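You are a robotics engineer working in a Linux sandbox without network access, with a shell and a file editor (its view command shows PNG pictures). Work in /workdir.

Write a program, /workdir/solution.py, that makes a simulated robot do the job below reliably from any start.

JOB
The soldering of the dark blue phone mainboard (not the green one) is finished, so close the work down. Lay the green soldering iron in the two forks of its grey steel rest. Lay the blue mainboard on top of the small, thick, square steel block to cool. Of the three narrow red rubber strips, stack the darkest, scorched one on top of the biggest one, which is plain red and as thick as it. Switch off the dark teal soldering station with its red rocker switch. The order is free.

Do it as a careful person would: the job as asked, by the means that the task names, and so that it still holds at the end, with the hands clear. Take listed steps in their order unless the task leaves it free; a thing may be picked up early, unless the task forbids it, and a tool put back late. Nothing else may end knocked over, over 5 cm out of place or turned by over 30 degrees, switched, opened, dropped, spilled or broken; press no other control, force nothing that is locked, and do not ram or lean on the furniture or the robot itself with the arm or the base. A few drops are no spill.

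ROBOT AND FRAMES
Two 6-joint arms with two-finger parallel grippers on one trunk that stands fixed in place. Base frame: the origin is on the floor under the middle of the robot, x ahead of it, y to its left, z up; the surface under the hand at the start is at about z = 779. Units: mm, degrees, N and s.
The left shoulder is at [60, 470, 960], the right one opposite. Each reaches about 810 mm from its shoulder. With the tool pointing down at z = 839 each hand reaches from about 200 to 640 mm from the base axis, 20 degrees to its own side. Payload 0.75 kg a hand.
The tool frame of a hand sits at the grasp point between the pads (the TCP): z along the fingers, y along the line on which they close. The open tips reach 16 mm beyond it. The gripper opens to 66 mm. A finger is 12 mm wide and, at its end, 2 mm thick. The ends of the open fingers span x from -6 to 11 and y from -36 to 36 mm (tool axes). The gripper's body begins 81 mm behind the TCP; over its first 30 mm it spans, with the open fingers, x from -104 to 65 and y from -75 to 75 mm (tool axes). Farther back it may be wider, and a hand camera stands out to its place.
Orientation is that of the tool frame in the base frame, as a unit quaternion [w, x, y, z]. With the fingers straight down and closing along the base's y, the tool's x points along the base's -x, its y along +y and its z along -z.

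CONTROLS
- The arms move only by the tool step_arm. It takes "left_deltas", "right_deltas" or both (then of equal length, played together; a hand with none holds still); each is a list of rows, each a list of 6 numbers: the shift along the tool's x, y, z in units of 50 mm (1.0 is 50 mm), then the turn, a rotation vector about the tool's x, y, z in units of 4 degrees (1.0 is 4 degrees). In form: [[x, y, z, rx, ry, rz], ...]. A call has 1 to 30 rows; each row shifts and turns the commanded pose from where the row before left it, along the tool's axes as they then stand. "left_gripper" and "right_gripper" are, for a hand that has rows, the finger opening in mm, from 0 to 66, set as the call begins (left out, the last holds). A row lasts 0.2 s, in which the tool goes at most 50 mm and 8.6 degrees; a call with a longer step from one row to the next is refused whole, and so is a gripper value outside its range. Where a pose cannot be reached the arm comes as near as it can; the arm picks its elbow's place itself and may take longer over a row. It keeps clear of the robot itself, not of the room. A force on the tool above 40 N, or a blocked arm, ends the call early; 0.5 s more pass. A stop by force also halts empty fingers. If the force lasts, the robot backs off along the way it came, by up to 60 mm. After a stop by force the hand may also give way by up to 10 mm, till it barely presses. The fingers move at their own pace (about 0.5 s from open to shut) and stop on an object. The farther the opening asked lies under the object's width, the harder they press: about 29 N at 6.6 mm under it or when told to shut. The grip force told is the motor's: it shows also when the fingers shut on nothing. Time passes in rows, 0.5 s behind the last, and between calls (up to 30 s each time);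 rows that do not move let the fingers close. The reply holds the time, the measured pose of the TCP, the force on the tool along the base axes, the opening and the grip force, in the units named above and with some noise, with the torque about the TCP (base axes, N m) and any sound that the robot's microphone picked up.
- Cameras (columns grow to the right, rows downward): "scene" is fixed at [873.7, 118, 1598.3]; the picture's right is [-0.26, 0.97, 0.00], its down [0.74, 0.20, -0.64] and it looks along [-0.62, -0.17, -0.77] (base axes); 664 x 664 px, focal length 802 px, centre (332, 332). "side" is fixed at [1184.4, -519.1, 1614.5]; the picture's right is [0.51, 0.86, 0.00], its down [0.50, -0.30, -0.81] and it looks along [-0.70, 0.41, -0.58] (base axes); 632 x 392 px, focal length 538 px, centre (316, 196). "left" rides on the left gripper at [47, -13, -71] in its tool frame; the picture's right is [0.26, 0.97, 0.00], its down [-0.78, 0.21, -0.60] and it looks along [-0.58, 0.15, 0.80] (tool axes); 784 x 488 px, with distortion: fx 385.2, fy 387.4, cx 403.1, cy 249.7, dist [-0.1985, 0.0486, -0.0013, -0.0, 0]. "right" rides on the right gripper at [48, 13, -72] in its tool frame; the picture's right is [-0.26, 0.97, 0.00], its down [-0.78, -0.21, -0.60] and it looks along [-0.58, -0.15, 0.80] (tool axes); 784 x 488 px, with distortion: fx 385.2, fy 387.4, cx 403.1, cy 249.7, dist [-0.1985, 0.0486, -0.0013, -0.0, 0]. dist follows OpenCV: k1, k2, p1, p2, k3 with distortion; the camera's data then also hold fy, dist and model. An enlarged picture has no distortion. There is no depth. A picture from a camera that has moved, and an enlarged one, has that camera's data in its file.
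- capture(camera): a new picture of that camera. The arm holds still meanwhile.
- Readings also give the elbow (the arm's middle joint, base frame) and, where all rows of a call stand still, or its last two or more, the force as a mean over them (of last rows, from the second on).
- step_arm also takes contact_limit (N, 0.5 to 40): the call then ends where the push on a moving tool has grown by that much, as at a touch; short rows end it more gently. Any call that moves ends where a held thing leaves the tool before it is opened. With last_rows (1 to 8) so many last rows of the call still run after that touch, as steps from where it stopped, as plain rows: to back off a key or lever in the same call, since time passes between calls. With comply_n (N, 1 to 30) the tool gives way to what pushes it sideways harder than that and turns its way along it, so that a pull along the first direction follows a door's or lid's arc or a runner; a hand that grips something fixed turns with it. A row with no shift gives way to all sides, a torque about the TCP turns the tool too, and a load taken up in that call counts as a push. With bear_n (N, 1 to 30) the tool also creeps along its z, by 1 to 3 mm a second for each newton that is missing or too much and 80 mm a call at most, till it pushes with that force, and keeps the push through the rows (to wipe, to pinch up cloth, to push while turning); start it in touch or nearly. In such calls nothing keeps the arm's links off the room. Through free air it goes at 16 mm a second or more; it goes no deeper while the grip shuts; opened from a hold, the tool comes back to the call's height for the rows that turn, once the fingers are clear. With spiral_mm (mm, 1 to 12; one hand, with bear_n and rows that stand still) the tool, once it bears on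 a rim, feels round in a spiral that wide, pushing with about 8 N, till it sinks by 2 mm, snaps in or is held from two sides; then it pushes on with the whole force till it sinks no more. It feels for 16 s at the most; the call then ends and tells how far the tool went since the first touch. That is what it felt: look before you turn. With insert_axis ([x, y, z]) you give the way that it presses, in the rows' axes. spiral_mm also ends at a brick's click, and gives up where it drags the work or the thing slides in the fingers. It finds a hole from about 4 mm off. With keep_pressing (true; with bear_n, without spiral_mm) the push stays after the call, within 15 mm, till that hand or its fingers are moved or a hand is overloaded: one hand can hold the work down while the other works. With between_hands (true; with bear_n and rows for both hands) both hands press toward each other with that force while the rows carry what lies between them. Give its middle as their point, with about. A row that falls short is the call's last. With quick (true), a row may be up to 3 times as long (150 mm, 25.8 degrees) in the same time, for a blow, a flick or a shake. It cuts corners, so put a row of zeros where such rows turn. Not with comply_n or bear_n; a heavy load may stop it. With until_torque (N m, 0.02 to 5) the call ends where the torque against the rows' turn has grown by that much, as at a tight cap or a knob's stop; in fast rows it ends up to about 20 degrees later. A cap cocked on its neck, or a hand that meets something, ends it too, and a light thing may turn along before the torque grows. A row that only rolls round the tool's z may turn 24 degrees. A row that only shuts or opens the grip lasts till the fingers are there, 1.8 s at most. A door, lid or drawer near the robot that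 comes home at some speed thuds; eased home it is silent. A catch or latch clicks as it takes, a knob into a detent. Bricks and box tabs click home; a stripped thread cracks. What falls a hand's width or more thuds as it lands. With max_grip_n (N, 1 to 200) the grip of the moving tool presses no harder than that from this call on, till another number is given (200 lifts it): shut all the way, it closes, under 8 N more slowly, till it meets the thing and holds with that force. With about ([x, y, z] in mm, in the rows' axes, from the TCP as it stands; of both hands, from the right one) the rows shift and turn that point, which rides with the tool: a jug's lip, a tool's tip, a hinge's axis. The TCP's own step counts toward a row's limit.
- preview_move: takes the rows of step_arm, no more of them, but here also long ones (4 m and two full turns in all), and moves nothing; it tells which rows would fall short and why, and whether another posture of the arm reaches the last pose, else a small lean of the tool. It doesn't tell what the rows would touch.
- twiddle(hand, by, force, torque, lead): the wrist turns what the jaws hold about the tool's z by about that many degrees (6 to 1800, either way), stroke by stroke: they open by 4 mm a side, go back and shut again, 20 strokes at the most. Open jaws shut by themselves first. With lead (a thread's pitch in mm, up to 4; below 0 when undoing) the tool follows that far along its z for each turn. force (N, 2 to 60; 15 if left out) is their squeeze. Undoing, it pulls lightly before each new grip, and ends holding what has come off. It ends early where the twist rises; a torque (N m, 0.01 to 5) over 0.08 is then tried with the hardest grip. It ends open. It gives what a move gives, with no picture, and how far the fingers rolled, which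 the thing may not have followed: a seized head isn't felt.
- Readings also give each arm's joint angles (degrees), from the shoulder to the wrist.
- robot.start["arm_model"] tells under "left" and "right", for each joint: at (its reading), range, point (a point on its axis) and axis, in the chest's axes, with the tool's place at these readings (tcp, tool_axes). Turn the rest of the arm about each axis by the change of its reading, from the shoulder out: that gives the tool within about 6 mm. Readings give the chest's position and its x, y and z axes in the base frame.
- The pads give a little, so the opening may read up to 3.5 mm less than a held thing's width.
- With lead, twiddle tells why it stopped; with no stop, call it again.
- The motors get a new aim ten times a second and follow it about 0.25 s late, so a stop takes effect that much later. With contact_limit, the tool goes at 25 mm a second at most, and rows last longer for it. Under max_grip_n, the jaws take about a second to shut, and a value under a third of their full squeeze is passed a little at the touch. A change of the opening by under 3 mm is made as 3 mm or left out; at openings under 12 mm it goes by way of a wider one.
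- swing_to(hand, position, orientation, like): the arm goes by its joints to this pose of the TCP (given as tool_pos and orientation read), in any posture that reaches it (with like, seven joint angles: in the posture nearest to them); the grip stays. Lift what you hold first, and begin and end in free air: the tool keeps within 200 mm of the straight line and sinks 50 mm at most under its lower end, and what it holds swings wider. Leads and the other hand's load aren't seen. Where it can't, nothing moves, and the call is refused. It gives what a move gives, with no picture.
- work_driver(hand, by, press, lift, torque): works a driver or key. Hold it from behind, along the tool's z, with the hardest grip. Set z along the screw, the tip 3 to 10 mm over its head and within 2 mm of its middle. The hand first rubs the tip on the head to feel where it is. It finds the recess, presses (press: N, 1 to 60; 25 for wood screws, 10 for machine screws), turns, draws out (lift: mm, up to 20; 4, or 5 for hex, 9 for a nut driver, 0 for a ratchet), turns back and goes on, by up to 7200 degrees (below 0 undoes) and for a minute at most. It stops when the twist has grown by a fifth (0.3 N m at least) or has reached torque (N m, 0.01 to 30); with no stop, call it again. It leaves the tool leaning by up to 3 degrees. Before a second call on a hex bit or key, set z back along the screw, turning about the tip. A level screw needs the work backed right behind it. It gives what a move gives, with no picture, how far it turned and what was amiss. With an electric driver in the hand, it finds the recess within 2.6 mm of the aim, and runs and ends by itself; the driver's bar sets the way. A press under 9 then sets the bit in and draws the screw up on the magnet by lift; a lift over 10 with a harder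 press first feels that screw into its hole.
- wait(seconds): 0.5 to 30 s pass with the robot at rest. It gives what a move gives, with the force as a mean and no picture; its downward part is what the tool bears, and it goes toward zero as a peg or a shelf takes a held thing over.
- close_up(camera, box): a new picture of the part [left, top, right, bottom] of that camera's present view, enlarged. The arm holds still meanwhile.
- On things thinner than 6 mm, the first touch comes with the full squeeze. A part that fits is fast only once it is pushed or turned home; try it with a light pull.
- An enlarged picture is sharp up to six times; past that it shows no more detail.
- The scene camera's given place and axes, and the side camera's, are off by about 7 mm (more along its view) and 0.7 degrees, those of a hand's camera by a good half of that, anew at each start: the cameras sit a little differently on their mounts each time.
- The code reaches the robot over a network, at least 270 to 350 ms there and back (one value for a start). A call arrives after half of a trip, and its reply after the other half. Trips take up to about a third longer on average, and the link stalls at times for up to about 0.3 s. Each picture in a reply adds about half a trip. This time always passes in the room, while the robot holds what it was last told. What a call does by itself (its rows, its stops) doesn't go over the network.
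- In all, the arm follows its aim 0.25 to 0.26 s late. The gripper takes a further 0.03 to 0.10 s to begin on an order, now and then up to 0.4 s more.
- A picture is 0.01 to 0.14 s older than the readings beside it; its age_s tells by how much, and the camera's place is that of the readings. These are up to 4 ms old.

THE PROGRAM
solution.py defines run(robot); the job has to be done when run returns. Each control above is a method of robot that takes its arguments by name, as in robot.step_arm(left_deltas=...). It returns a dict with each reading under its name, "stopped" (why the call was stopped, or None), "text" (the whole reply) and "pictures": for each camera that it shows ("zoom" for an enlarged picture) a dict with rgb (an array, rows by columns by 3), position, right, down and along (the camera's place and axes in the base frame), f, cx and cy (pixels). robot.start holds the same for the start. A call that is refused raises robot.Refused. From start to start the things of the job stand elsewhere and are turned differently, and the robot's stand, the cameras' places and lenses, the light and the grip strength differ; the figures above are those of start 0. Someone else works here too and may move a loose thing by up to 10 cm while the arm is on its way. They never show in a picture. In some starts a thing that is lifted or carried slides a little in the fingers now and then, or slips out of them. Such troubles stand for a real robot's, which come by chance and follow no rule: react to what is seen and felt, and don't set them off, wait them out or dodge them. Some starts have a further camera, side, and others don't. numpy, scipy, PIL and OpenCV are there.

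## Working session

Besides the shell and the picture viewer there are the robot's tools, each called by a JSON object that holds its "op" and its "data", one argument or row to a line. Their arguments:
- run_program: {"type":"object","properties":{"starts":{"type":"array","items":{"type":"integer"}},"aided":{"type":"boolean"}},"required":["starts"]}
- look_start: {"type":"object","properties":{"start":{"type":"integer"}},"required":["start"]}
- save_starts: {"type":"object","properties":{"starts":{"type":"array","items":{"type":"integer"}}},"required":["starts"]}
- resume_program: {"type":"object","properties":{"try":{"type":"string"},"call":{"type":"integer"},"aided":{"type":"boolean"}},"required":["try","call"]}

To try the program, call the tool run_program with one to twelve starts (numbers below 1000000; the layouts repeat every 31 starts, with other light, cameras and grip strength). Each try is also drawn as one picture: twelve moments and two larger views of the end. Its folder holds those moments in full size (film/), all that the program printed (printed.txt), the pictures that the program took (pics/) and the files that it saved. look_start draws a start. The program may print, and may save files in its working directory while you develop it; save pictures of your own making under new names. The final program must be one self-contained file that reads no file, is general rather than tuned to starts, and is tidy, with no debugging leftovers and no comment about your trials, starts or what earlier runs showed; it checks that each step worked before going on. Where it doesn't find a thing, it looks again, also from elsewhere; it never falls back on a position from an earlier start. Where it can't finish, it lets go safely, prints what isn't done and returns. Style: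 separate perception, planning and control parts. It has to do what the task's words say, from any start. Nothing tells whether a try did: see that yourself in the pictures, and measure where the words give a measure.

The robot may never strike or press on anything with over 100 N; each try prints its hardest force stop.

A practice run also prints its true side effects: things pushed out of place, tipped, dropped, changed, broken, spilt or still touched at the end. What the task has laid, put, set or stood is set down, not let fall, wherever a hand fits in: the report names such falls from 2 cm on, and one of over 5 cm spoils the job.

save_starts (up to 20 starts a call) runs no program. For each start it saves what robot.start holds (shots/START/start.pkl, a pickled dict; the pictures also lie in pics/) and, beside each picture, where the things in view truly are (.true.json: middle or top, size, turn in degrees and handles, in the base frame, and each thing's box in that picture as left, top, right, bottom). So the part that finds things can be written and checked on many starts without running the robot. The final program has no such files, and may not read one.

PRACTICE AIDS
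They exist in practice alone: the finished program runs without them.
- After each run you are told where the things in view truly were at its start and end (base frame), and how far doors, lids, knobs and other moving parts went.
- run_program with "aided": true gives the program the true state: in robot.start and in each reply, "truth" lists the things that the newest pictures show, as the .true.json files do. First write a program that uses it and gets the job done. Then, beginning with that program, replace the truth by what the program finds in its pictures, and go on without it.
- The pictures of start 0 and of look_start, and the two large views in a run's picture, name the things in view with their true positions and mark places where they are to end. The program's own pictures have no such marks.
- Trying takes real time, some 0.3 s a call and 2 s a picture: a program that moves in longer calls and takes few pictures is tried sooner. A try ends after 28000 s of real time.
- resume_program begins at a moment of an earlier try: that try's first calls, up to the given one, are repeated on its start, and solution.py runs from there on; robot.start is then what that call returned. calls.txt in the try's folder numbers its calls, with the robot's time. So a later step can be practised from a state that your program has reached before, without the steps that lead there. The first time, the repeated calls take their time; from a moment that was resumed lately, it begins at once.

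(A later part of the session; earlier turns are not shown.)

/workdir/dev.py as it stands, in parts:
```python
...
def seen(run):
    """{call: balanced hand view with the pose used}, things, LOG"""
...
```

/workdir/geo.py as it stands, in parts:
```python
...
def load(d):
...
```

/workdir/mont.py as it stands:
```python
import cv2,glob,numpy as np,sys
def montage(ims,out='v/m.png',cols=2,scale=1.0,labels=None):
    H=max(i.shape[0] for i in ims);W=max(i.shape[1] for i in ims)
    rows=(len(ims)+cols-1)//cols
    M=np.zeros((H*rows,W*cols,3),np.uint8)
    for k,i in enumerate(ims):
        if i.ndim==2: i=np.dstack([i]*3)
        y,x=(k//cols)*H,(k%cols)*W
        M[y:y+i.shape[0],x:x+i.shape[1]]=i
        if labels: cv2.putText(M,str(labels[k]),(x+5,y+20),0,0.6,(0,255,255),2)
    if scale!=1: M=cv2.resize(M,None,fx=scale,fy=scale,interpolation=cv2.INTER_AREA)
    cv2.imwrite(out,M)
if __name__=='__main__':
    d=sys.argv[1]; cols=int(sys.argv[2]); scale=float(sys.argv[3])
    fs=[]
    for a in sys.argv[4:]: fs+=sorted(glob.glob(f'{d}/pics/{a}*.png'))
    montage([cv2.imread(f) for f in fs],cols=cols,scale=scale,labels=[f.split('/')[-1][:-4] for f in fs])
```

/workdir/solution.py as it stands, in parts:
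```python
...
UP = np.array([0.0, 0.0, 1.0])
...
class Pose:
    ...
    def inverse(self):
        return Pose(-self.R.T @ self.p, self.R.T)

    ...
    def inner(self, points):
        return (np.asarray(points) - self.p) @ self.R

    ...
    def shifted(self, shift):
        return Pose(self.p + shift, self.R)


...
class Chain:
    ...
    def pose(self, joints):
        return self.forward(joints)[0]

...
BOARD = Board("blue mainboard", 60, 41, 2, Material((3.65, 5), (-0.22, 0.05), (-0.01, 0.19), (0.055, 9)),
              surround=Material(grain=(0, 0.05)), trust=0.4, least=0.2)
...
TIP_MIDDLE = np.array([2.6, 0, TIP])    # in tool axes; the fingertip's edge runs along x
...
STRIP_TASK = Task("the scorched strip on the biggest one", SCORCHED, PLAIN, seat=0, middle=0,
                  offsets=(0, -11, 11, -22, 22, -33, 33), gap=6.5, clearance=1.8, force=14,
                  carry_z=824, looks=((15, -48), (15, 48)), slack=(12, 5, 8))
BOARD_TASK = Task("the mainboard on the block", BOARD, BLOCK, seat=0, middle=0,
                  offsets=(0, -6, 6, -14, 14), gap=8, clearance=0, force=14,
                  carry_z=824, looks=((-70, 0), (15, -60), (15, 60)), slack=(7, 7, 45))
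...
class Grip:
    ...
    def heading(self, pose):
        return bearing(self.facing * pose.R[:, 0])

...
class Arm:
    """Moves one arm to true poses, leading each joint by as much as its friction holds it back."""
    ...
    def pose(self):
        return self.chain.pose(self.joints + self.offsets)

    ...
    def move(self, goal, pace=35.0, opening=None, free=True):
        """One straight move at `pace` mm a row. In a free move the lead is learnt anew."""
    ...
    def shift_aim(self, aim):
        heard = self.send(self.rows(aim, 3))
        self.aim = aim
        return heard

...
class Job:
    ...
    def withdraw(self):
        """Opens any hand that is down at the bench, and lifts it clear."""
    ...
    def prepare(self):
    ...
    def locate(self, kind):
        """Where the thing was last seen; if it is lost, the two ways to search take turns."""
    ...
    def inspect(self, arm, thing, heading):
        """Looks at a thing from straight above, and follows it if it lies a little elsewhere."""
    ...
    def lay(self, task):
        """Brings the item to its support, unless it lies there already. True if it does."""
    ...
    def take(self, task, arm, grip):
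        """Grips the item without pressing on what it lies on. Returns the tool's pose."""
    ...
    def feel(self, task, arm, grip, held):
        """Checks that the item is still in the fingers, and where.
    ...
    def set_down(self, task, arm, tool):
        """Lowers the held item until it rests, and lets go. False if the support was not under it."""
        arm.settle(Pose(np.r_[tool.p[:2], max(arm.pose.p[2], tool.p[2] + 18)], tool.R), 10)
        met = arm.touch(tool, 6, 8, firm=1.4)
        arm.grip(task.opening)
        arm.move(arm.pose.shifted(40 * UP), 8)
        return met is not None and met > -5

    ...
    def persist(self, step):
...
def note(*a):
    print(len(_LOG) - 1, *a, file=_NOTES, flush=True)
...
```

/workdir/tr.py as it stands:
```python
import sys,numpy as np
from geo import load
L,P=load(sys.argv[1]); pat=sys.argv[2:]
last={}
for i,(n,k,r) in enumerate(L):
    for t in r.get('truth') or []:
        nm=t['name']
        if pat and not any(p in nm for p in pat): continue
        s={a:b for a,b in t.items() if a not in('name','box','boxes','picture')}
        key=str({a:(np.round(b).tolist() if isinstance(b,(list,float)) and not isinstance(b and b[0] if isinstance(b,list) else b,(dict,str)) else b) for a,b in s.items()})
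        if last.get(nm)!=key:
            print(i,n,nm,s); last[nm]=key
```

```bash
cd /workdir && cat show.py geo.py dev.py; cat src/20_hands.py | head -120
```

```text
import sys,cv2
from geo import load
from mont import montage
L,P=load(sys.argv[1]); cols=int(sys.argv[2]); sc=float(sys.argv[3]); want=[int(a) for a in sys.argv[4:]]
Q=[p for p in P if p['i'] in want]
montage([p['pic']['rgb'][...,::-1] for p in Q],cols=cols,scale=sc,labels=[p['i'] for p in Q])
import numpy as np, cv2, pickle
from scipy.spatial.transform import Rotation as Rot
from mont import montage
def R_of(q): return Rot.from_quat([q[1],q[2],q[3],q[0]]).as_matrix()
class Cam:
    def __init__(s,p):
        s.rgb=p['rgb']; s.C=np.array(p['position'],float)
        R=np.array([p['right'],p['down'],p['along']],float).T
        u,_,vt=np.linalg.svd(R); s.R=u@vt
        s.f=np.array([p['f'],p.get('fy',p['f'])]); s.c=np.array([p['cx'],p['cy']])
        s.dist=np.array(p.get('dist',[0]*5),float)
    def pix(s,n):
        x,y=n[...,0],n[...,1]; k1,k2,p1,p2,k3=s.dist
        r2=x*x+y*y; g=1+r2*(k1+r2*(k2+r2*k3))
        return np.stack([x*g+2*p1*x*y+p2*(r2+2*x*x),y*g+p1*(r2+2*y*y)+2*p2*x*y],-1)*s.f+s.c
    def project(s,P):
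        d=(np.asarray(P,float)-s.C)@s.R
        z=np.maximum(d[...,2:],1e-3)
        return s.pix(np.clip(d[...,:2]/z,-3,3))
    def norm(s,uv):
        uv=np.asarray(uv,float); n=(uv-s.c)/s.f
        for _ in range(30): n=n+(uv-s.pix(n))/s.f
        return n
    def ray(s,uv):
        n=s.norm(uv); return np.concatenate([n,np.ones_like(n[...,:1])],-1)@s.R.T
    def onplane(s,uv,z):
        r=s.ray(uv); return s.C+r*((z-s.C[2])/r[...,2:])
    def ortho(s,x0,x1,y0,y1,z,res):
        X,Y=np.meshgrid(np.arange(x0,x1,res),np.arange(y0,y1,res),indexing='ij')
        uv=s.project(np.dstack([X,Y,np.full_like(X,z,dtype=float)])).astype(np.float32)
        return cv2.remap(s.rgb,uv[...,0],uv[...,1],cv2.INTER_LINEAR)
def load(d):
    L=pickle.load(open(d+'/log.pkl','rb')); out=[]; last=L[0][2]
    for n,k,r in L:
        for p in r.get('pictures',{}).values():
            if p['rgb'].ndim<3: p['rgb']=cv2.imdecode(p['rgb'],1)
    for i,(n,k,r) in enumerate(L):
        if 'left_tool_pos' in r: last=r
        for c,p in r.get('pictures',{}).items():
            out.append(dict(i=i,cam=k.get('camera',c),zoom=c=='zoom',pic=p,read=last))
    return L,out
import glob,sys,time,pickle,os
exec(''.join(open(f).read() for f in sorted(glob.glob('/workdir/src/[1234]*.py'))))
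note=lambda *a:None; keep=lambda v:v; tell=lambda a,t:t
from geo import load
from mont import montage
np.set_printoptions(linewidth=200,suppress=True,precision=1)
def views005(s):
    L,P=load(f'runs/005_start{s}'); sp,cams=pickle.load(open(f'cams{s}.pkl','rb')); out=[]
    for i,h,pose,hid in cams:
        p=[p for p in P if p['i']==i and p['cam']==h][0]; v=View.of(p['pic']).at(Pose(**pose)); v.hidden=hid; out.append((i,h,v))
    return out
def scene005(s):
    L,P=load(f'runs/005_start{s}'); sp,cams=pickle.load(open(f'cams{s}.pkl','rb'))
    return [View.of(p['pic']).at(Pose(**sp)) for p in P if p['cam']=='scene' and p['i']>0]
OFF={0:(0,0),1:(-50,-50),2:(-50,0),7:(-50,-50),16:(-50,0),27:(-50,0)}
def top(p): return p.rgb[::-1,::-1,::-1].copy()
def grid(p):
    im=top(p); H,W=im.shape[:2]
    for x in np.arange(np.ceil(p.corner[0]/10)*10,p.corner[0]+H*p.cell,10):
        r=int(round(H-1-(x-p.corner[0])/p.cell)); cv2.line(im,(0,r),(8,r),(0,255,255)); cv2.putText(im,str(int(x)),(9,r+4),0,0.35,(0,255,255))
    for y in np.arange(np.ceil(p.corner[1]/10)*10,p.corner[1]+W*p.cell,10):
        c=int(round(W-1-(y-p.corner[1])/p.cell)); cv2.line(im,(c,0),(c,8),(0,255,255)); cv2.putText(im,str(int(y)),(c-12,20),0,0.35,(0,255,255))
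    return im
def bal(v,g): return replace(v,rgb=np.uint8(np.clip(v.rgb*g,0,255)))
def data005(s):
    S=scene005(s); H=views005(s); A=[240,520,-200,280]
    g=white_balance(S[:1]); G={h:white_balance([v for i,k,v in H if k==h and v.pose.p[2]>955]) for h in HANDS}
    return [bal(v,g) for v in S],[(i,h,bal(v,G[h])) for i,h,v in H]

def seen(run):
    """{call: balanced hand view with the pose used}, things, LOG"""
    L,P=load(run); V,T=pickle.load(open(run+'/seen.pkl','rb'))[:2]; out={}
    for p in P:
        if p['i'] in V and p['cam'] in HANDS and not p['zoom']:
            pp,R,hid,mean=V[p['i']]; v=View.of(p['pic']).at(Pose(pp,R))
            v.hidden=np.unpackbits(hid)[:v.rgb.shape[0]*v.rgb.shape[1]].reshape(v.rgb.shape[:2])>0
            out[p['i']]=v.balanced(mean/v.rgb.reshape(-1,3).mean(0))
    return out,T,L


# ======================================================================================
# Perception: where the hands truly are
# ======================================================================================

# One finger in tool axes, y counted outward from the face of its pad.
FINGER_OUTLINE = np.array([[12.7, 14.9, -12], [7.9, 0, TIP], [-2.6, 0, 15.4], [-18.6, 4.4, -30]])
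FINGER_PARTS = (
    np.array([[8, 0, TIP], [-3, 0, TIP], [14, 18, -17], [-40, 4, -60], [16, 14, -45], [-30, 30, -30]]),
    np.array([[21, 18, -19], [23, 24, -30], [23, 70, -30], [-40, 70, -10], [-40, 10, -60], [20, 16, -45]]),
)


def finger(points, opening, side):
    return (points + [0, opening / 2, 0]) * [1, side, 1]


def sample(image, pixels):
    return map_coordinates(image, [pixels[..., 1], pixels[..., 0]], order=1, mode="nearest")


def finger_mask(view, opening):
    """The pixels that the fingers cover; the view's pose is in tool axes."""
    mask = np.zeros(view.rgb.shape[:2], np.uint8)
    for side in (-1, 1):
        for part in FINGER_PARTS:
            local = view.pose.inner(finger(part, opening, side))
            hull = cv2.convexHull(np.float32(local[:, :2] / np.maximum(local[:, 2:], 5)))[:, 0]
            rim = np.concatenate([np.linspace(a, b, 30) for a, b in zip(hull, np.roll(hull, -1, 0))])
            cv2.fillPoly(mask, [np.int32(view.pixels(np.clip(rim, -1.6, 1.6)))], 1)
    return cv2.dilate(mask, np.ones((7, 7))) > 0


def fit_mount(views, opening):
    """The camera's true pose in tool axes, from the dark fingers' outline in several pictures."""
    view = views[0]
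    brightest = np.max([v.rgb.max(2) for v in views], 0).astype(np.float32) + 8
    shares = np.linspace(0.2, 0.95, 14), np.linspace(0.2, 0.8, 5), np.linspace(0.06, 0.9, 18)
    points, tangents = [], []
    for side in (-1, 1):
        corners = finger(FINGER_OUTLINE, opening, side)
        for a, b, share in zip(corners, corners[1:], shares):
            points += [a + s * (b - a) for s in share]
            tangents += [-side * unit(b - a)] * len(share)
    points, tangents = np.array(points), np.array(tangents)

    def outline(camera):
        pixels = camera.project(points)
        along = unit(camera.project(points + 0.1 * tangents) - pixels)
        return pixels, np.stack([along[:, 1], -along[:, 0]], -1)

    def misfit(step, found):
        camera = view.at(view.pose.nudged(step))
        planes = unit(np.cross(points - camera.pose.p, tangents))
        return view.focal[0] * (planes * (found @ camera.pose.R.T)).sum(1)

    grid = np.mgrid[-12:13, -12:13, -22:23:2].reshape(3, -1).T @ view.pose.R.T
    pixels, outward = view.project(points - grid[:, None]), 4 * outline(view)[1]
    soft = cv2.GaussianBlur(np.log(brightest), (0, 0), 2.5)
    contrast = np.clip(sample(soft, pixels + outward) - sample(soft, pixels - outward), -1, 1)
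    step = np.r_[grid[contrast.mean(1).argmax()], 0, 0, 0]
    sharp = cv2.GaussianBlur(brightest, (0, 0), 0.8)
    rows = np.arange(len(points))
    for span in (8, 4):
        pixels, outward = outline(view.at(view.pose.nudged(step)))
        offsets = np.arange(-span, span + 0.1, 0.25)
        scan, outward = pixels[:, None] + offsets[:, None] * outward[:, None], outward[:, None]
        rise = sample(sharp, scan + outward) - sample(sharp, scan - outward)
        relative = rise / sample(sharp, scan - 3 * outward)
        best = (rise * (np.abs(offsets - offsets[relative.argmax(1), None]) <= 1.5)).argmax(1)
        edge = scan[rows, best]
        good = (relative[rows, best] > 0.15) & (edge[:, 1] < len(sharp) - 5)
        found = view.rays(edge) @ view.pose.R
        step = least_squares(lambda s: np.r_[misfit(s, found)[good] / 0.5, s[:3] / 6, s[3:] / 0.45],
                             step, loss="soft_l1").x
    if (good & (np.abs(misfit(step, found)) < 1)).mean() < 0.7:
        return None
    return view.pose.nudged(step)


@dataclass
class Plan:
    """Pictures redrawn as seen from straight above: rows run along x, columns along y."""
    rgb: np.ndarray
    seen: np.ndarray
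    corner: np.ndarray
    cell: float

    @classmethod
    def of(cls, views, area, z, cell, reach=np.inf):
        """Later views are drawn over earlier ones."""
        x, y = np.meshgrid(np.arange(area[0], area[1], cell), np.arange(area[2], area[3], cell), indexing="ij")
        points = np.dstack([x, y, np.full(x.shape, float(z))])
        rgb, seen = np.zeros(points.shape, np.uint8), np.zeros(x.shape, bool)
        for view in views:
            sight = points - view.pose.p
            distance = np.linalg.norm(sight, axis=2)
            u, v = np.float32(view.project(points)).transpose(2, 0, 1)
            blur = 0.33 * cell * view.focal[0] / abs(sight[0, 0, 2])
            source = cv2.GaussianBlur(view.rgb, (0, 0), blur) if blur > 0.5 else view.rgb
            good = (cv2.remap(view.free(), u, v, cv2.INTER_NEAREST) > 0) & (sight @ view.pose.R[:, 2] > 0.5 * distance)
            good &= (distance < reach) & (-sight[..., 2] > 0.35 * distance)
            rgb[good] = cv2.remap(source, u, v, cv2.INTER_LINEAR)[good]
            seen |= good
        return cls(rgb, seen, np.array([area[0], area[2], z], float), cell)

    def cells(self, points):
        return (np.asarray(points)[..., :2] - self.corner[:2]) / self.cell

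    def points(self, cells):
        cells = np.asarray(cells, float)
        return self.corner + np.concatenate([cells * self.cell, np.zeros_like(cells[..., :1])], -1)

    def grid(self):
        return self.points(np.moveaxis(np.indices(self.seen.shape), 0, -1))

    def smooth(self, image, sigma):
        """Blurs over the seen cells only; sigma is in mm."""
        seen = np.float32(self.seen).reshape(self.seen.shape + (1,) * (image.ndim - 2))
```

```bash
cd /workdir && python3 - <<'E'
from dev import *
V,T,L=seen('runs/011_start9')
ims=[]
for i in (163,196,221,245,249,252):
    v=V[i]; ims.append(v.rgb[150:488,150:650,::-1])
montage(ims,cols=2,scale=1.6,labels=[163,196,221,245,249,252])
E
python3 tr.py runs/011_start9 "blue phone mainboard" | cut -c1-150 | head -24
```

```text
0 start blue phone mainboard {'centre': [324.0, 135.0, 790.0], 'size': [63.0, 45.0, 4.0], 'yaw': -90.0, 'tilt': 0, 'foot_top_z': [788.0, 792.0]}
125 step_arm blue phone mainboard {'centre': [323.0, 135.0, 790.0], 'size': [63.0, 45.0, 4.0], 'yaw': -91.0, 'tilt': 0, 'foot_top_z': [788.0, 792.0]}
126 step_arm blue phone mainboard {'centre': [322.0, 136.0, 790.0], 'size': [63.0, 45.0, 4.0], 'yaw': -94.0, 'tilt': 0, 'foot_top_z': [788.0, 792.0]}
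164 step_arm blue phone mainboard {'centre': [322.0, 137.0, 790.0], 'size': [63.0, 45.0, 4.0], 'yaw': -93.0, 'tilt': 0, 'foot_top_z': [788.0, 792.0]}
165 step_arm blue phone mainboard {'centre': [325.0, 137.0, 790.0], 'size': [63.0, 45.0, 4.0], 'yaw': -95.0, 'tilt': 0, 'foot_top_z': [788.0, 792.0]}
197 step_arm blue phone mainboard {'centre': [324.0, 134.0, 790.0], 'size': [63.0, 45.0, 4.0], 'yaw': -81.0, 'tilt': 0, 'foot_top_z': [788.0, 792.0]}
223 step_arm blue phone mainboard {'centre': [323.0, 134.0, 790.0], 'size': [63.0, 45.0, 4.0], 'yaw': -81.0, 'tilt': 0, 'foot_top_z': [788.0, 792.0]}
246 step_arm blue phone mainboard {'centre': [324.0, 134.0, 790.0], 'size': [63.0, 45.0, 4.0], 'yaw': -79.0, 'tilt': 0, 'foot_top_z': [788.0, 793.0]}
247 step_arm blue phone mainboard {'centre': [323.0, 134.0, 827.0], 'size': [63.0, 45.0, 4.0], 'yaw': -79.0, 'tilt': 0, 'foot_top_z': [825.0, 829.0]}
248 step_arm blue phone mainboard {'centre': [330.0, 137.0, 826.0], 'size': [63.0, 45.0, 4.0], 'yaw': -90.0, 'tilt': 0, 'foot_top_z': [824.0, 828.0]}
249 capture blue phone mainboard {'centre': [330.0, 137.0, 826.0], 'size': [63.0, 45.0, 4.0], 'yaw': -91.0, 'tilt': 0, 'foot_top_z': [824.0, 828.0]}
250 step_arm blue phone mainboard {'centre': [333.0, 214.0, 831.0], 'size': [63.0, 45.0, 4.0], 'yaw': -90.0, 'tilt': 0, 'foot_top_z': [829.0, 833.0]}
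251 step_arm blue phone mainboard {'centre': [332.0, 217.0, 825.0], 'size': [63.0, 45.0, 4.0], 'yaw': -90.0, 'tilt': 0, 'foot_top_z': [823.0, 827.0]}
253 step_arm blue phone mainboard {'centre': [332.0, 216.0, 812.0], 'size': [63.0, 45.0, 4.0], 'yaw': -90.0, 'tilt': 0, 'foot_top_z': [810.0, 814.0]}
254 step_arm blue phone mainboard {'centre': [332.0, 215.0, 811.0], 'size': [63.0, 45.0, 4.0], 'yaw': -90.0, 'tilt': 0, 'foot_top_z': [809.0, 813.0]}
255 step_arm blue phone mainboard {'centre': [332.0, 215.0, 810.0], 'size': [63.0, 45.0, 4.0], 'yaw': -90.0, 'tilt': 0, 'foot_top_z': [808.0, 812.0]}
256 step_arm blue phone mainboard {'centre': [332.0, 215.0, 808.0], 'size': [63.0, 45.0, 4.0], 'yaw': -90.0, 'tilt': 0, 'foot_top_z': [806.0, 810.0]}
257 step_arm blue phone mainboard {'centre': [332.0, 215.0, 807.0], 'size': [63.0, 45.0, 4.0], 'yaw': -90.0, 'tilt': 0, 'foot_top_z': [805.0, 809.0]}
258 step_arm blue phone mainboard {'centre': [332.0, 215.0, 806.0], 'size': [63.0, 45.0, 4.0], 'yaw': -90.0, 'tilt': 0, 'foot_top_z': [804.0, 808.0]}
259 step_arm blue phone mainboard {'centre': [332.0, 216.0, 805.0], 'size': [63.0, 45.0, 4.0], 'yaw': -90.0, 'tilt': 0, 'foot_top_z': [803.0, 807.0]}
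260 step_arm blue phone mainboard {'centre': [332.0, 215.0, 805.0], 'size': [63.0, 45.0, 4.0], 'yaw': -90.0, 'tilt': 0, 'foot_top_z': [803.0, 807.0]}
262 step_arm blue phone mainboard {'centre': [332.0, 214.0, 805.0], 'size': [63.0, 45.0, 4.0], 'yaw': -90.0, 'tilt': 0, 'foot_top_z': [803.0, 807.0]}
```

View /workdir/v/m.png

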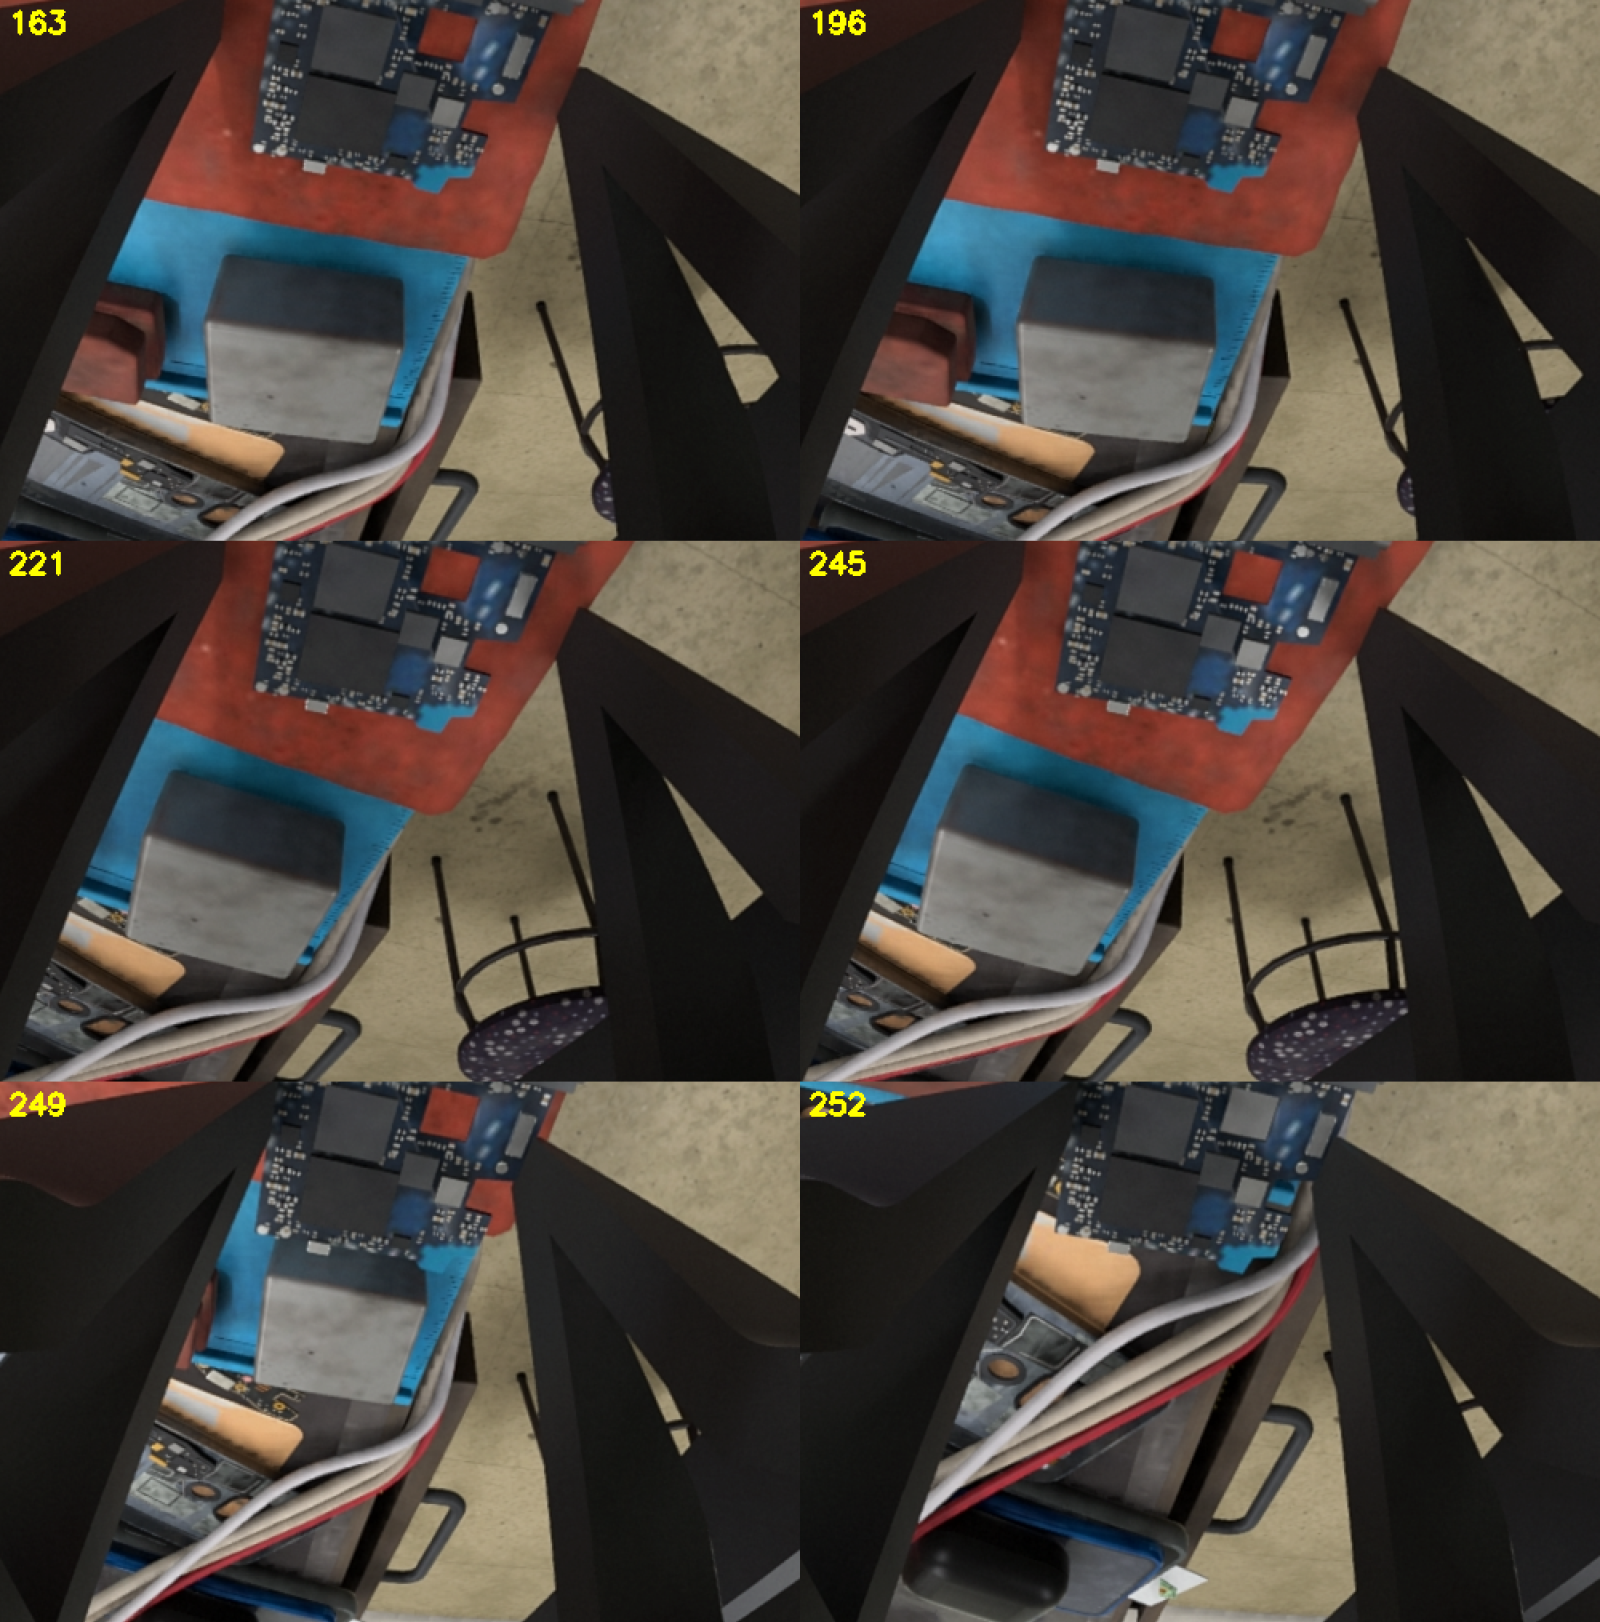

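```bash
cd /workdir && python3 - <<'E'
from dev import *
import pickle
def show(run,calls):
    L=pickle.load(open(run+'/log.pkl','rb'))
    print(run)
    for i in calls:
        n,k,r=L[i]
        if 'left_tool_pos' not in r: continue
        print(i,n,len(k.get('left_deltas',[])),k.get('left_gripper'),'t',r['time'],np.array(r['left_tool_pos']),'F',r['left_ft_force'],'T',r['left_ft_torque'],'w',r['left_grip_width'],r['left_grip_force'],r.get('heard'))
show('runs/011_start9',[160,161,162,164,165,166,194,195,197,198,219,220,222,223,243,244,246,247])
show('runs/011_start4',[163,164,166,167,186,187,189,190])
show('runs/011_start5',[161,162,164,165,204,205,207,208])
E
```

```text
runs/011_start9
160 step_arm 1 None t 269.8 [325.8 147.6 802.8] F [1.4, -2.9, 6.6] T [0.29, 0.34, 0.1] w 56.8 0.0 None
161 step_arm 1 None t 270.8 [325.9 147.6 802.7] F [2.5, -4.1, 8.2] T [0.32, 0.26, 0.13] w 56.8 0.0 None
162 step_arm 8 None t 273.2 [325.9 147.4 802.7] F [2.7, -5.0, -4.6] T [0.2, -0.01, -0.03] w 57.1 0.1 None
164 step_arm 2 0.0 t 275.5 [325.9 147.2 803. ] F [2.9, -3.7, 0.6] T [0.21, 0.0, -0.03] w 40.3 13.1 None
165 step_arm 8 None t 278.3 [326.3 148.2 840.5] F [-3.5, 3.3, -0.1] T [-0.01, -0.09, -0.04] w 9.5 0.7 None
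166 step_arm 9 None t 280.9 [326.7 149.5 899.6] F [-0.9, 1.6, -9.9] T [-0.44, -0.19, 0.0] w 0.0 6.3 None
194 step_arm 1 None t 317.3 [328.1 147.9 802.7] F [-0.5, -0.9, 8.9] T [0.3, 0.15, 0.08] w 56.6 0.0 None
195 step_arm 9 None t 319.9 [327.6 147.8 802.8] F [2.9, -5.0, -5.9] T [-0.01, -0.04, -0.06] w 57.1 0.0 None
197 step_arm 2 0.0 t 322.1 [328.3 147.7 803.8] F [2.2, -1.5, 0.0] T [-0.3, -0.11, 0.07] w 30.8 12.3 None
198 step_arm 2 44.8 t 323.5 [328.4 147.6 803.9] F [-1.6, 1.7, -0.5] T [-0.12, -0.17, -0.04] w 44.5 0.0 None
219 step_arm 1 None t 351.7 [326.1 145.5 802.5] F [0.8, -0.3, 12.9] T [0.34, 0.26, 0.09] w 56.3 0.0 None
220 step_arm 8 None t 354.1 [325.8 145.2 802.6] F [6.7, -9.7, -4.3] T [0.29, 0.12, 0.0] w 56.6 0.0 None
222 step_arm 2 0.0 t 356.6 [325.7 145.5 802.8] F [7.5, -11.0, -0.3] T [0.37, 0.15, 0.0] w 40.3 13.2 None
223 step_arm 8 None t 359.1 [325.5 147.  833.9] F [1.6, -3.4, 1.3] T [0.03, -0.02, -0.01] w 2.0 0.0 None
243 step_arm 1 None t 390.4 [325.2 145.5 802.6] F [0.0, 1.5, 11.4] T [0.2, 0.59, 0.11] w 56.6 0.1 None
244 step_arm 8 None t 392.8 [325.1 145.3 802.5] F [6.3, -8.1, -6.2] T [0.08, -0.06, -0.07] w 56.6 0.0 None
246 step_arm 2 0.0 t 395.0 [325.  145.1 802.9] F [3.4, -3.6, -1.1] T [-0.04, -0.1, -0.06] w 40.3 13.1 None
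247 step_arm 8 None t 397.4 [325.6 146.  839.7] F [-1.1, 2.3, -10.5] T [-0.39, -0.26, -0.01] w 40.3 13.2 None
runs/011_start4
163 step_arm 1 None t 279.9 [273.5  92.  802.4] F [0.7, -2.9, 10.9] T [0.29, -0.02, 0.11] w 56.6 0.0 None
164 step_arm 8 None t 282.4 [273.3  92.3 802.8] F [-3.2, 2.6, -5.2] T [-0.29, -0.13, 0.04] w 57.0 0.0 None
166 step_arm 2 0.0 t 284.8 [273.9  91.  803.7] F [0.7, -2.3, -0.1] T [-0.18, -0.04, 0.01] w 30.1 9.3 None
167 step_arm 2 44.1 t 286.2 [274.3  90.9 804.8] F [-0.8, 2.3, -0.3] T [-0.29, -0.14, -0.02] w 44.2 0.0 None
186 step_arm 1 None t 314.0 [262.   75.5 802.5] F [-1.7, 3.0, 14.0] T [0.14, -0.09, 0.07] w 56.4 0.1 None
187 step_arm 9 None t 316.7 [261.9  75.6 802.9] F [-0.8, 1.9, -5.5] T [-0.34, -0.03, 0.02] w 57.0 0.0 None
189 step_arm 2 0.0 t 319.0 [262.5  75.  803.4] F [1.6, -2.7, 0.1] T [0.21, 0.2, 0.03] w 42.1 13.9 None
190 step_arm 8 None t 321.4 [263.   75.3 838.5] F [-1.0, 1.6, -8.9] T [-0.33, -0.03, -0.01] w 42.1 13.6 None
runs/011_start5
161 step_arm 1 None t 278.1 [277.6 147.3 803. ] F [-0.2, 0.8, 13.1] T [0.28, 0.44, 0.1] w 56.8 0.0 None
162 step_arm 8 None t 280.5 [277.3 147.3 803.1] F [2.9, -6.1, -5.2] T [0.01, -0.09, -0.05] w 57.1 0.0 None
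164 step_arm 2 0.0 t 283.3 [277.7 147.4 803.5] F [1.7, -4.9, -0.5] T [0.09, -0.07, -0.04] w 40.6 12.3 None
165 step_arm 8 None t 286.1 [279.2 148.7 837.5] F [1.2, -2.0, 1.2] T [0.03, 0.11, 0.01] w 13.3 0.0 None
204 step_arm 1 None t 347.4 [284.9  97.2 802.9] F [-1.4, 1.2, 10.0] T [0.39, 0.04, 0.1] w 57.7 0.1 None
205 step_arm 8 None t 349.9 [284.5  96.7 802.9] F [-2.1, 2.0, -6.2] T [-0.37, -0.25, -0.04] w 58.0 0.1 None
207 step_arm 2 0.0 t 353.3 [284.8  96.4 804. ] F [-0.5, 2.6, 0.3] T [-0.29, -0.1, 0.03] w 30.2 12.1 None
208 step_arm 2 44.2 t 354.8 [285.   96.5 804.1] F [-0.4, 2.2, -0.4] T [-0.3, -0.1, 0.01] w 44.1 0.1 None
```

```bash
cd /workdir && python3 - <<'E'
from dev import *
import pickle
for run in ('runs/011_start9','runs/011_start3'):
    L=pickle.load(open(run+'/log.pkl','rb'))
    prev=None
    for i,(n,k,r) in enumerate(L):
        if n!='step_arm': continue
        h='left' if 'left_deltas' in k else 'right'
        if 'max_grip_n' in k:
            print(i,h,k.get(h+'_gripper'),'| before',np.array(prev[h+'_tool_pos']),prev[h+'_ft_force'],'| after',np.array(r[h+'_tool_pos']),r[h+'_ft_force'],r[h+'_grip_width'], np.array(r[h+'_joint angles'])-prev[h+'_joint angles'], round(r['time']-prev['time'],1))
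        prev=r
print(L[165][2]['text'])
E
```

```text
62 right 0.0 | before [314.3 -14.9 804.8] [-3.6, -5.6, 3.6] | after [314.7 -14.4 804.5] [0.5, -1.0, 7.4] 10.6 [ 0.   0.   0.   0.   0.  -0.2  0. ] 1.9
77 right 32.0 | before [ 344.8 -157.6  821.1] [-0.3, -0.2, -6.5] | after [ 345.  -157.4  821.4] [1.9, 0.3, -5.2] 31.6 [ 0.   0.   0.  -0.1  0.   0.   0. ] 1.4
125 left 0.0 | before [362.  97. 804.] [3.0, -3.1, 5.9] | after [362.2  97.1 803. ] [5.6, -6.5, 8.3] 24.4 [ 0.1  0.1  0.   0.1 -0.3 -0.1  0.3] 2.3
142 left 39.0 | before [390.1 229.1 806.4] [11.9, -10.0, -5.4] | after [389.9 228.9 806.6] [2.0, -2.4, -6.2] 39.2 [ 0.   0.   0.   0.   0.1  0.  -0.2] 1.4
164 left 0.0 | before [325.9 147.4 802.7] [2.7, -5.0, -4.6] | after [325.9 147.2 803. ] [2.9, -3.7, 0.6] 40.3 [ 0.   0.   0.   0.   0.1  0.  -0.1] 2.3
197 left 0.0 | before [327.6 147.8 802.8] [2.9, -5.0, -5.9] | after [328.3 147.7 803.8] [2.2, -1.5, 0.0] 30.8 [ 0.  -0.1  0.   0.  -0.1  0.   0.1] 2.2
198 left 44.8 | before [328.3 147.7 803.8] [2.2, -1.5, 0.0] | after [328.4 147.6 803.9] [-1.6, 1.7, -0.5] 44.5 [ 0.  -0.1  0.   0.   0.   0.   0. ] 1.4
222 left 0.0 | before [325.8 145.2 802.6] [6.7, -9.7, -4.3] | after [325.7 145.5 802.8] [7.5, -11.0, -0.3] 40.3 [ 0.   0.   0.   0.1  0.1  0.  -0.2] 2.5
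246 left 0.0 | before [325.1 145.3 802.5] [6.3, -8.1, -6.2] | after [325.  145.1 802.9] [3.4, -3.6, -1.1] 40.3 [ 0.  -0.1  0.   0.   0.1  0.1 -0.1] 2.2
263 left 57.0 | before [335.5 226.4 818. ] [1.6, -2.5, -6.6] | after [335.7 226.3 818.2] [1.5, -2.8, -6.4] 57.4 [0.  0.  0.  0.  0.  0.1 0. ] 1.4
63 right 0.0 | before [313.1 -15.  806.3] [-2.7, -4.1, 5.3] | after [313.4 -14.5 806.2] [3.1, 5.7, 7.5] 10.3 [ 0.   0.   0.   0.   0.  -0.2  0. ] 2.0
80 right 32.0 | before [ 342.3 -154.1  822. ] [8.6, 10.0, -1.8] | after [ 342.8 -154.6  822.1] [4.5, 4.5, -5.6] 32.4 [ 0.  -0.1  0.   0.1 -0.3  0.   0. ] 1.4
127 left 0.0 | before [360.7  98.2 805.7] [-2.7, 3.5, 3.8] | after [361.1  98.  805.2] [-7.2, 8.1, 4.2] 24.5 [-0.1  0.   0.   0.   0.2 -0.2 -0.3] 2.7
141 left 39.0 | before [390.4 227.2 807.8] [5.6, -4.0, -6.4] | after [390.4 227.1 808.1] [6.9, -5.7, -4.9] 39.4 [ 0.  -0.1  0.   0.   0.   0.   0. ] 1.5
165 left 0.0 | before [325.5 145.  804.2] [5.7, -8.0, -4.0] | after [325.7 145.1 804.5] [6.3, -8.3, -0.7] 40.6 [ 0.  -0.1  0.   0.   0.   0.   0. ] 2.9
180 left 57.0 | before [331.7 226.1 818.3] [2.2, -0.3, -5.8] | after [332.  226.  818.6] [2.5, -1.5, -5.3] 57.6 [0. 0. 0. 0. 0. 0. 0.] 1.5
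time: 288.9
left_tool_pos: [325.7, 145.1, 804.5]
left_orientation: [0.003, -0.681, 0.732, 0.002]
left_ft_force: [6.3, -8.3, -0.7]
left_mean force: [2.38, -3.59, -2.75]
left_ft_torque: [0.23, 0.3, 0.06]
left_grip_width: 40.6
left_grip_force: 12.7
left_joint angles: [50.9, 27.6, 0.0, 102.7, -0.4, 49.9, 137.0]
left_elbow: [180.9, 321.0, 1198.0]
right_tool_pos: [256.0, -618.1, 1120.9]
right_orientation: [0.034, 0.026, 0.998, 0.039]
right_ft_force: [-0.8, 0.3, -0.3]
right_mean force: [-0.23, 0.24, 0.06]
right_ft_torque: [0.01, -0.02, -0.01]
right_grip_width: 66.0
right_grip_force: 0.1
right_joint angles: [-41.8, -20.5, 0.0, 99.5, 6.0, 101.1, -37.7]
right_elbow: [23.0, -436.9, 1262.1]
left joints allow a turn about the tool's z of: [310.0, -30.0]
chest position: [-0.0, 0.1, 959.8]
chest axes: [[1.0, 0.0, 0.0], [0.0, 1.0, 0.0], [0.0, 0.0, 1.0]]
```

```bash
cd /workdir && cat > exp1.py <<'E'


_ease = Arm.ease
def run(robot):
    job = Job(robot)
    job.prepare()
    job.persist(lambda: job.lay(STRIP_TASK))
    for force, mode in [(5, 0), (14, 0), (5, 1), (3, 0), (14, 1), (7, 1), (5, 0), (3, 1), (14, 2), (5, 2), (7, 0), (5, 1)]:
        task = replace(BOARD_TASK, force=force)
        def ease(self):
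            if mode < 2:
                _ease(self)
            if mode == 1:
                self.shift_aim(self.joints + self.sag + [0, 0.4 * self.FRICTION[1], 0, 0, 0, 0])
        Arm.ease = ease
        Arm.holds = lambda self, kind: self.squeeze > 1 and kind.width - 7 < self.opening < kind.width + 6
        arm = job.arms["left"]
        try:
            thing = job.locate(BOARD)
            grip = Grip("left", np.array([6.0, 0, -2.0]), 1, 0)
            thing, view = job.inspect(arm, thing, grip.heading(thing.pose))
            origin = job.take(task, arm, grip)
            held = arm.pose.inverse() @ job.known[BOARD].pose
            arm.move(arm.pose.shifted(25 * UP), 8)
            held, _ = job.feel(task, arm, grip, held)
            note("RESULT", force, mode, "held", arm.opening, arm.squeeze, held.inner(TIP_MIDDLE))
            Arm.ease = _ease
            job.set_down(task, arm, origin)
        except Failed as trouble:
            note("RESULT", force, mode, "FAILED", trouble)
            job.withdraw()
E
cat src/[1-6]*.py exp1.py src/99* > solution.py; python3 -m py_compile solution.py
```

```text
(no output)
```

{"op": "run_program", "data": {
  "starts": [9,5],
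  "aided": true
}}

```text
start 9: the program ran to its end; ended at 623 s after 425 calls; force stops 0; side effects: camera bit tipped; picture: runs/012_start9/film.png
truly, at the start (base frame, mm): soldering iron middle [321.0, 3.0, 795.0], turned -101.0 degrees; iron rest top [347.0, -155.0, 804.0], turned -90.0 degrees; blue phone mainboard middle [324.0, 135.0, 790.0], turned -90.0 degrees; steel bench block middle [331.0, 217.0, 793.0], turned -90.0 degrees; scorched rubber block middle [361.0, 125.0, 792.0], turned -90.0 degrees; long rubber block middle [417.0, 225.0, 787.0], turned 0.0 degrees; soldering station switch middle [606.0, -118.0, 830.0], turned to 12.0 degrees (shut -12.0, open 12.0); iron rest middle [347.0, -155.0, 800.0], turned 0.0 degrees; curing box lid middle [434.0, -221.0, 815.0], turned to -0.0 degrees (shut 0.0, open 100.0); wide rubber offcut middle [390.0, -54.0, 785.0], turned 0.0 degrees; flat file middle [412.0, -52.0, 789.0], turned -83.0 degrees; paper warranty label middle [466.0, -124.0, 784.0], its own corners [[447.0, -112.0, 784.0], [468.0, -146.0, 782.0], [485.0, -135.0, 783.0], [465.0, -101.0, 784.0]], 100% lying open; black key flex middle [441.0, -50.0, 783.0], turned -94.0 degrees; curing box button middle [417.0, -301.0, 811.0], slid to -0.0 (shut 0.0, open 2.0); UV curing box middle [435.0, -239.0, 795.0], turned -90.0 degrees; spare part pack middle [481.0, -105.0, 782.0], turned 0.0 degrees
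truly, at the end (base frame, mm): soldering iron middle [323.0, -12.0, 795.0], turned -94.0 degrees; iron rest top [347.0, -155.0, 804.0], turned -90.0 degrees; blue phone mainboard middle [309.0, 130.0, 790.0], turned -70.0 degrees; steel bench block middle [331.0, 216.0, 793.0], turned -90.0 degrees; scorched rubber block middle [420.0, 224.0, 794.0], turned 178.0 degrees; long rubber block middle [419.0, 223.0, 787.0], turned 0.0 degrees; soldering station switch middle [606.0, -118.0, 830.0], turned to 12.0 degrees (shut -12.0, open 12.0); red soldering pad middle [373.0, 65.0, 785.0], turned -91.0 degrees; silicone work mat middle [415.0, 83.0, 784.0], turned -92.0 degrees; charging board middle [353.0, 264.0, 781.0], turned -28.0 degrees; key flex strip middle [410.0, 48.0, 788.0], turned -41.0 degrees; tin heat shield middle [393.0, 18.0, 789.0], turned -90.0 degrees; earpiece speaker middle [459.0, 103.0, 787.0], turned -79.0 degrees; tweezers arm middle [413.0, 18.0, 793.0], turned to -0.0 degrees (shut 0.0, open 5.0); curved tweezers middle [414.0, 27.0, 792.0], turned -54.0 degrees; taped sensor middle [475.0, 141.0, 785.0], turned -94.0 degrees
truly, parts that move: soldering station switch turns from -12 (shut) to 12 (open) degrees: 12 at the start, 12 to 12 on the way, 12 at the end; curing box lid turns from 0 (shut) to 100 (open) degrees: -0 at the start, -0 to -0 on the way, -0 at the end; curing box button slides from 0 (shut) to 2 (open) mm: -0 at the start, -0 to -0 on the way, -0 at the end; charger switch turns from -12 (shut) to 12 (open) degrees: -12 at the start, -12 to -12 on the way, -12 at the end; heating plate switch turns from -12 (shut) to 12 (open) degrees: -12 at the start, -12 to -12 on the way, -12 at the end; heating plate dial turns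 from 0 (shut) to 240 (open) degrees: 0 at the start, 0 to 0 on the way, 0 at the end; motors drawer slides from 0 (shut) to 110 (open) mm: 0 at the start, 0 to 0 on the way, 0 at the end; earbud case lid turns from 0 (shut) to 105 (open) degrees: -0 at the start, -0 to -0 on the way, -0 at the end

start 5: the program ran to its end; ended at 575 s after 376 calls; force stops 0; side effects: none; picture: runs/012_start5/film.png
truly, at the start (base frame, mm): soldering iron middle [271.0, 3.0, 795.0], turned -101.0 degrees; iron rest top [297.0, -155.0, 804.0], turned -90.0 degrees; blue phone mainboard middle [274.0, 135.0, 790.0], turned -90.0 degrees; steel bench block middle [281.0, 217.0, 793.0], turned -90.0 degrees; scorched rubber block middle [311.0, 125.0, 792.0], turned -90.0 degrees; long rubber block middle [367.0, 225.0, 787.0], turned 0.0 degrees; soldering station switch middle [556.0, -118.0, 830.0], turned to 12.0 degrees (shut -12.0, open 12.0); wide rubber offcut middle [340.0, -54.0, 785.0], turned 0.0 degrees; flat file middle [362.0, -52.0, 789.0], turned -83.0 degrees; tin heat shield middle [342.0, 23.0, 788.0], turned -90.0 degrees; tweezers arm middle [361.0, 23.0, 793.0], turned to -0.0 degrees (shut 0.0, open 5.0); iron rest middle [297.0, -155.0, 800.0], turned 0.0 degrees; curved tweezers middle [363.0, 32.0, 792.0], turned -55.0 degrees; black key flex middle [391.0, -50.0, 783.0], turned -94.0 degrees; small lithium cell middle [391.0, 19.0, 790.0], turned -140.0 degrees; key flex strip middle [358.0, 53.0, 788.0], turned -42.0 degrees
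truly, at the end (base frame, mm): soldering iron middle [273.0, -16.0, 794.0], turned -96.0 degrees; iron rest top [297.0, -155.0, 804.0], turned -90.0 degrees; blue phone mainboard middle [269.0, 140.0, 790.0], turned -70.0 degrees; steel bench block middle [281.0, 216.0, 793.0], turned -90.0 degrees; scorched rubber block middle [366.0, 223.0, 794.0], turned 178.0 degrees; long rubber block middle [368.0, 224.0, 787.0], turned 0.0 degrees; soldering station switch middle [556.0, -118.0, 830.0], turned to 12.0 degrees (shut -12.0, open 12.0); red soldering pad middle [325.0, 66.0, 785.0], turned -92.0 degrees; silicone work mat middle [365.0, 83.0, 784.0], turned -92.0 degrees; charging board middle [303.0, 264.0, 781.0], turned -28.0 degrees; key flex strip middle [361.0, 49.0, 788.0], turned -42.0 degrees; earpiece speaker middle [410.0, 103.0, 789.0], turned -70.0 degrees; tin heat shield middle [344.0, 19.0, 789.0], turned -91.0 degrees; tweezers arm middle [364.0, 19.0, 793.0], turned to -0.0 degrees (shut 0.0, open 5.0); taped sensor middle [425.0, 141.0, 785.0], turned -94.0 degrees; earbud cell middle [426.0, 153.0, 785.0], turned -101.0 degrees
truly, parts that move: soldering station switch turns from -12 (shut) to 12 (open) degrees: 12 at the start, 12 to 12 on the way, 12 at the end; tweezers arm turns from 0 (shut) to 5 (open) degrees: -0 at the start, -0 to -0 on the way, -0 at the end; charger switch turns from -12 (shut) to 12 (open) degrees: -12 at the start, -12 to -12 on the way, -12 at the end; heating plate switch turns from -12 (shut) to 12 (open) degrees: -12 at the start, -12 to -12 on the way, -12 at the end; heating plate dial turns from 0 (shut) to 240 (open) degrees: 0 at the start, 0 to 0 on the way, 0 at the end; earbud case lid turns from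 0 (shut) to 105 (open) degrees: -0 at the start, -0 to -0 on the way, -0 at the end; curing box lid turns from 0 (shut) to 100 (open) degrees: -0 at the start, -0 to -0 on the way, -0 at the end
```

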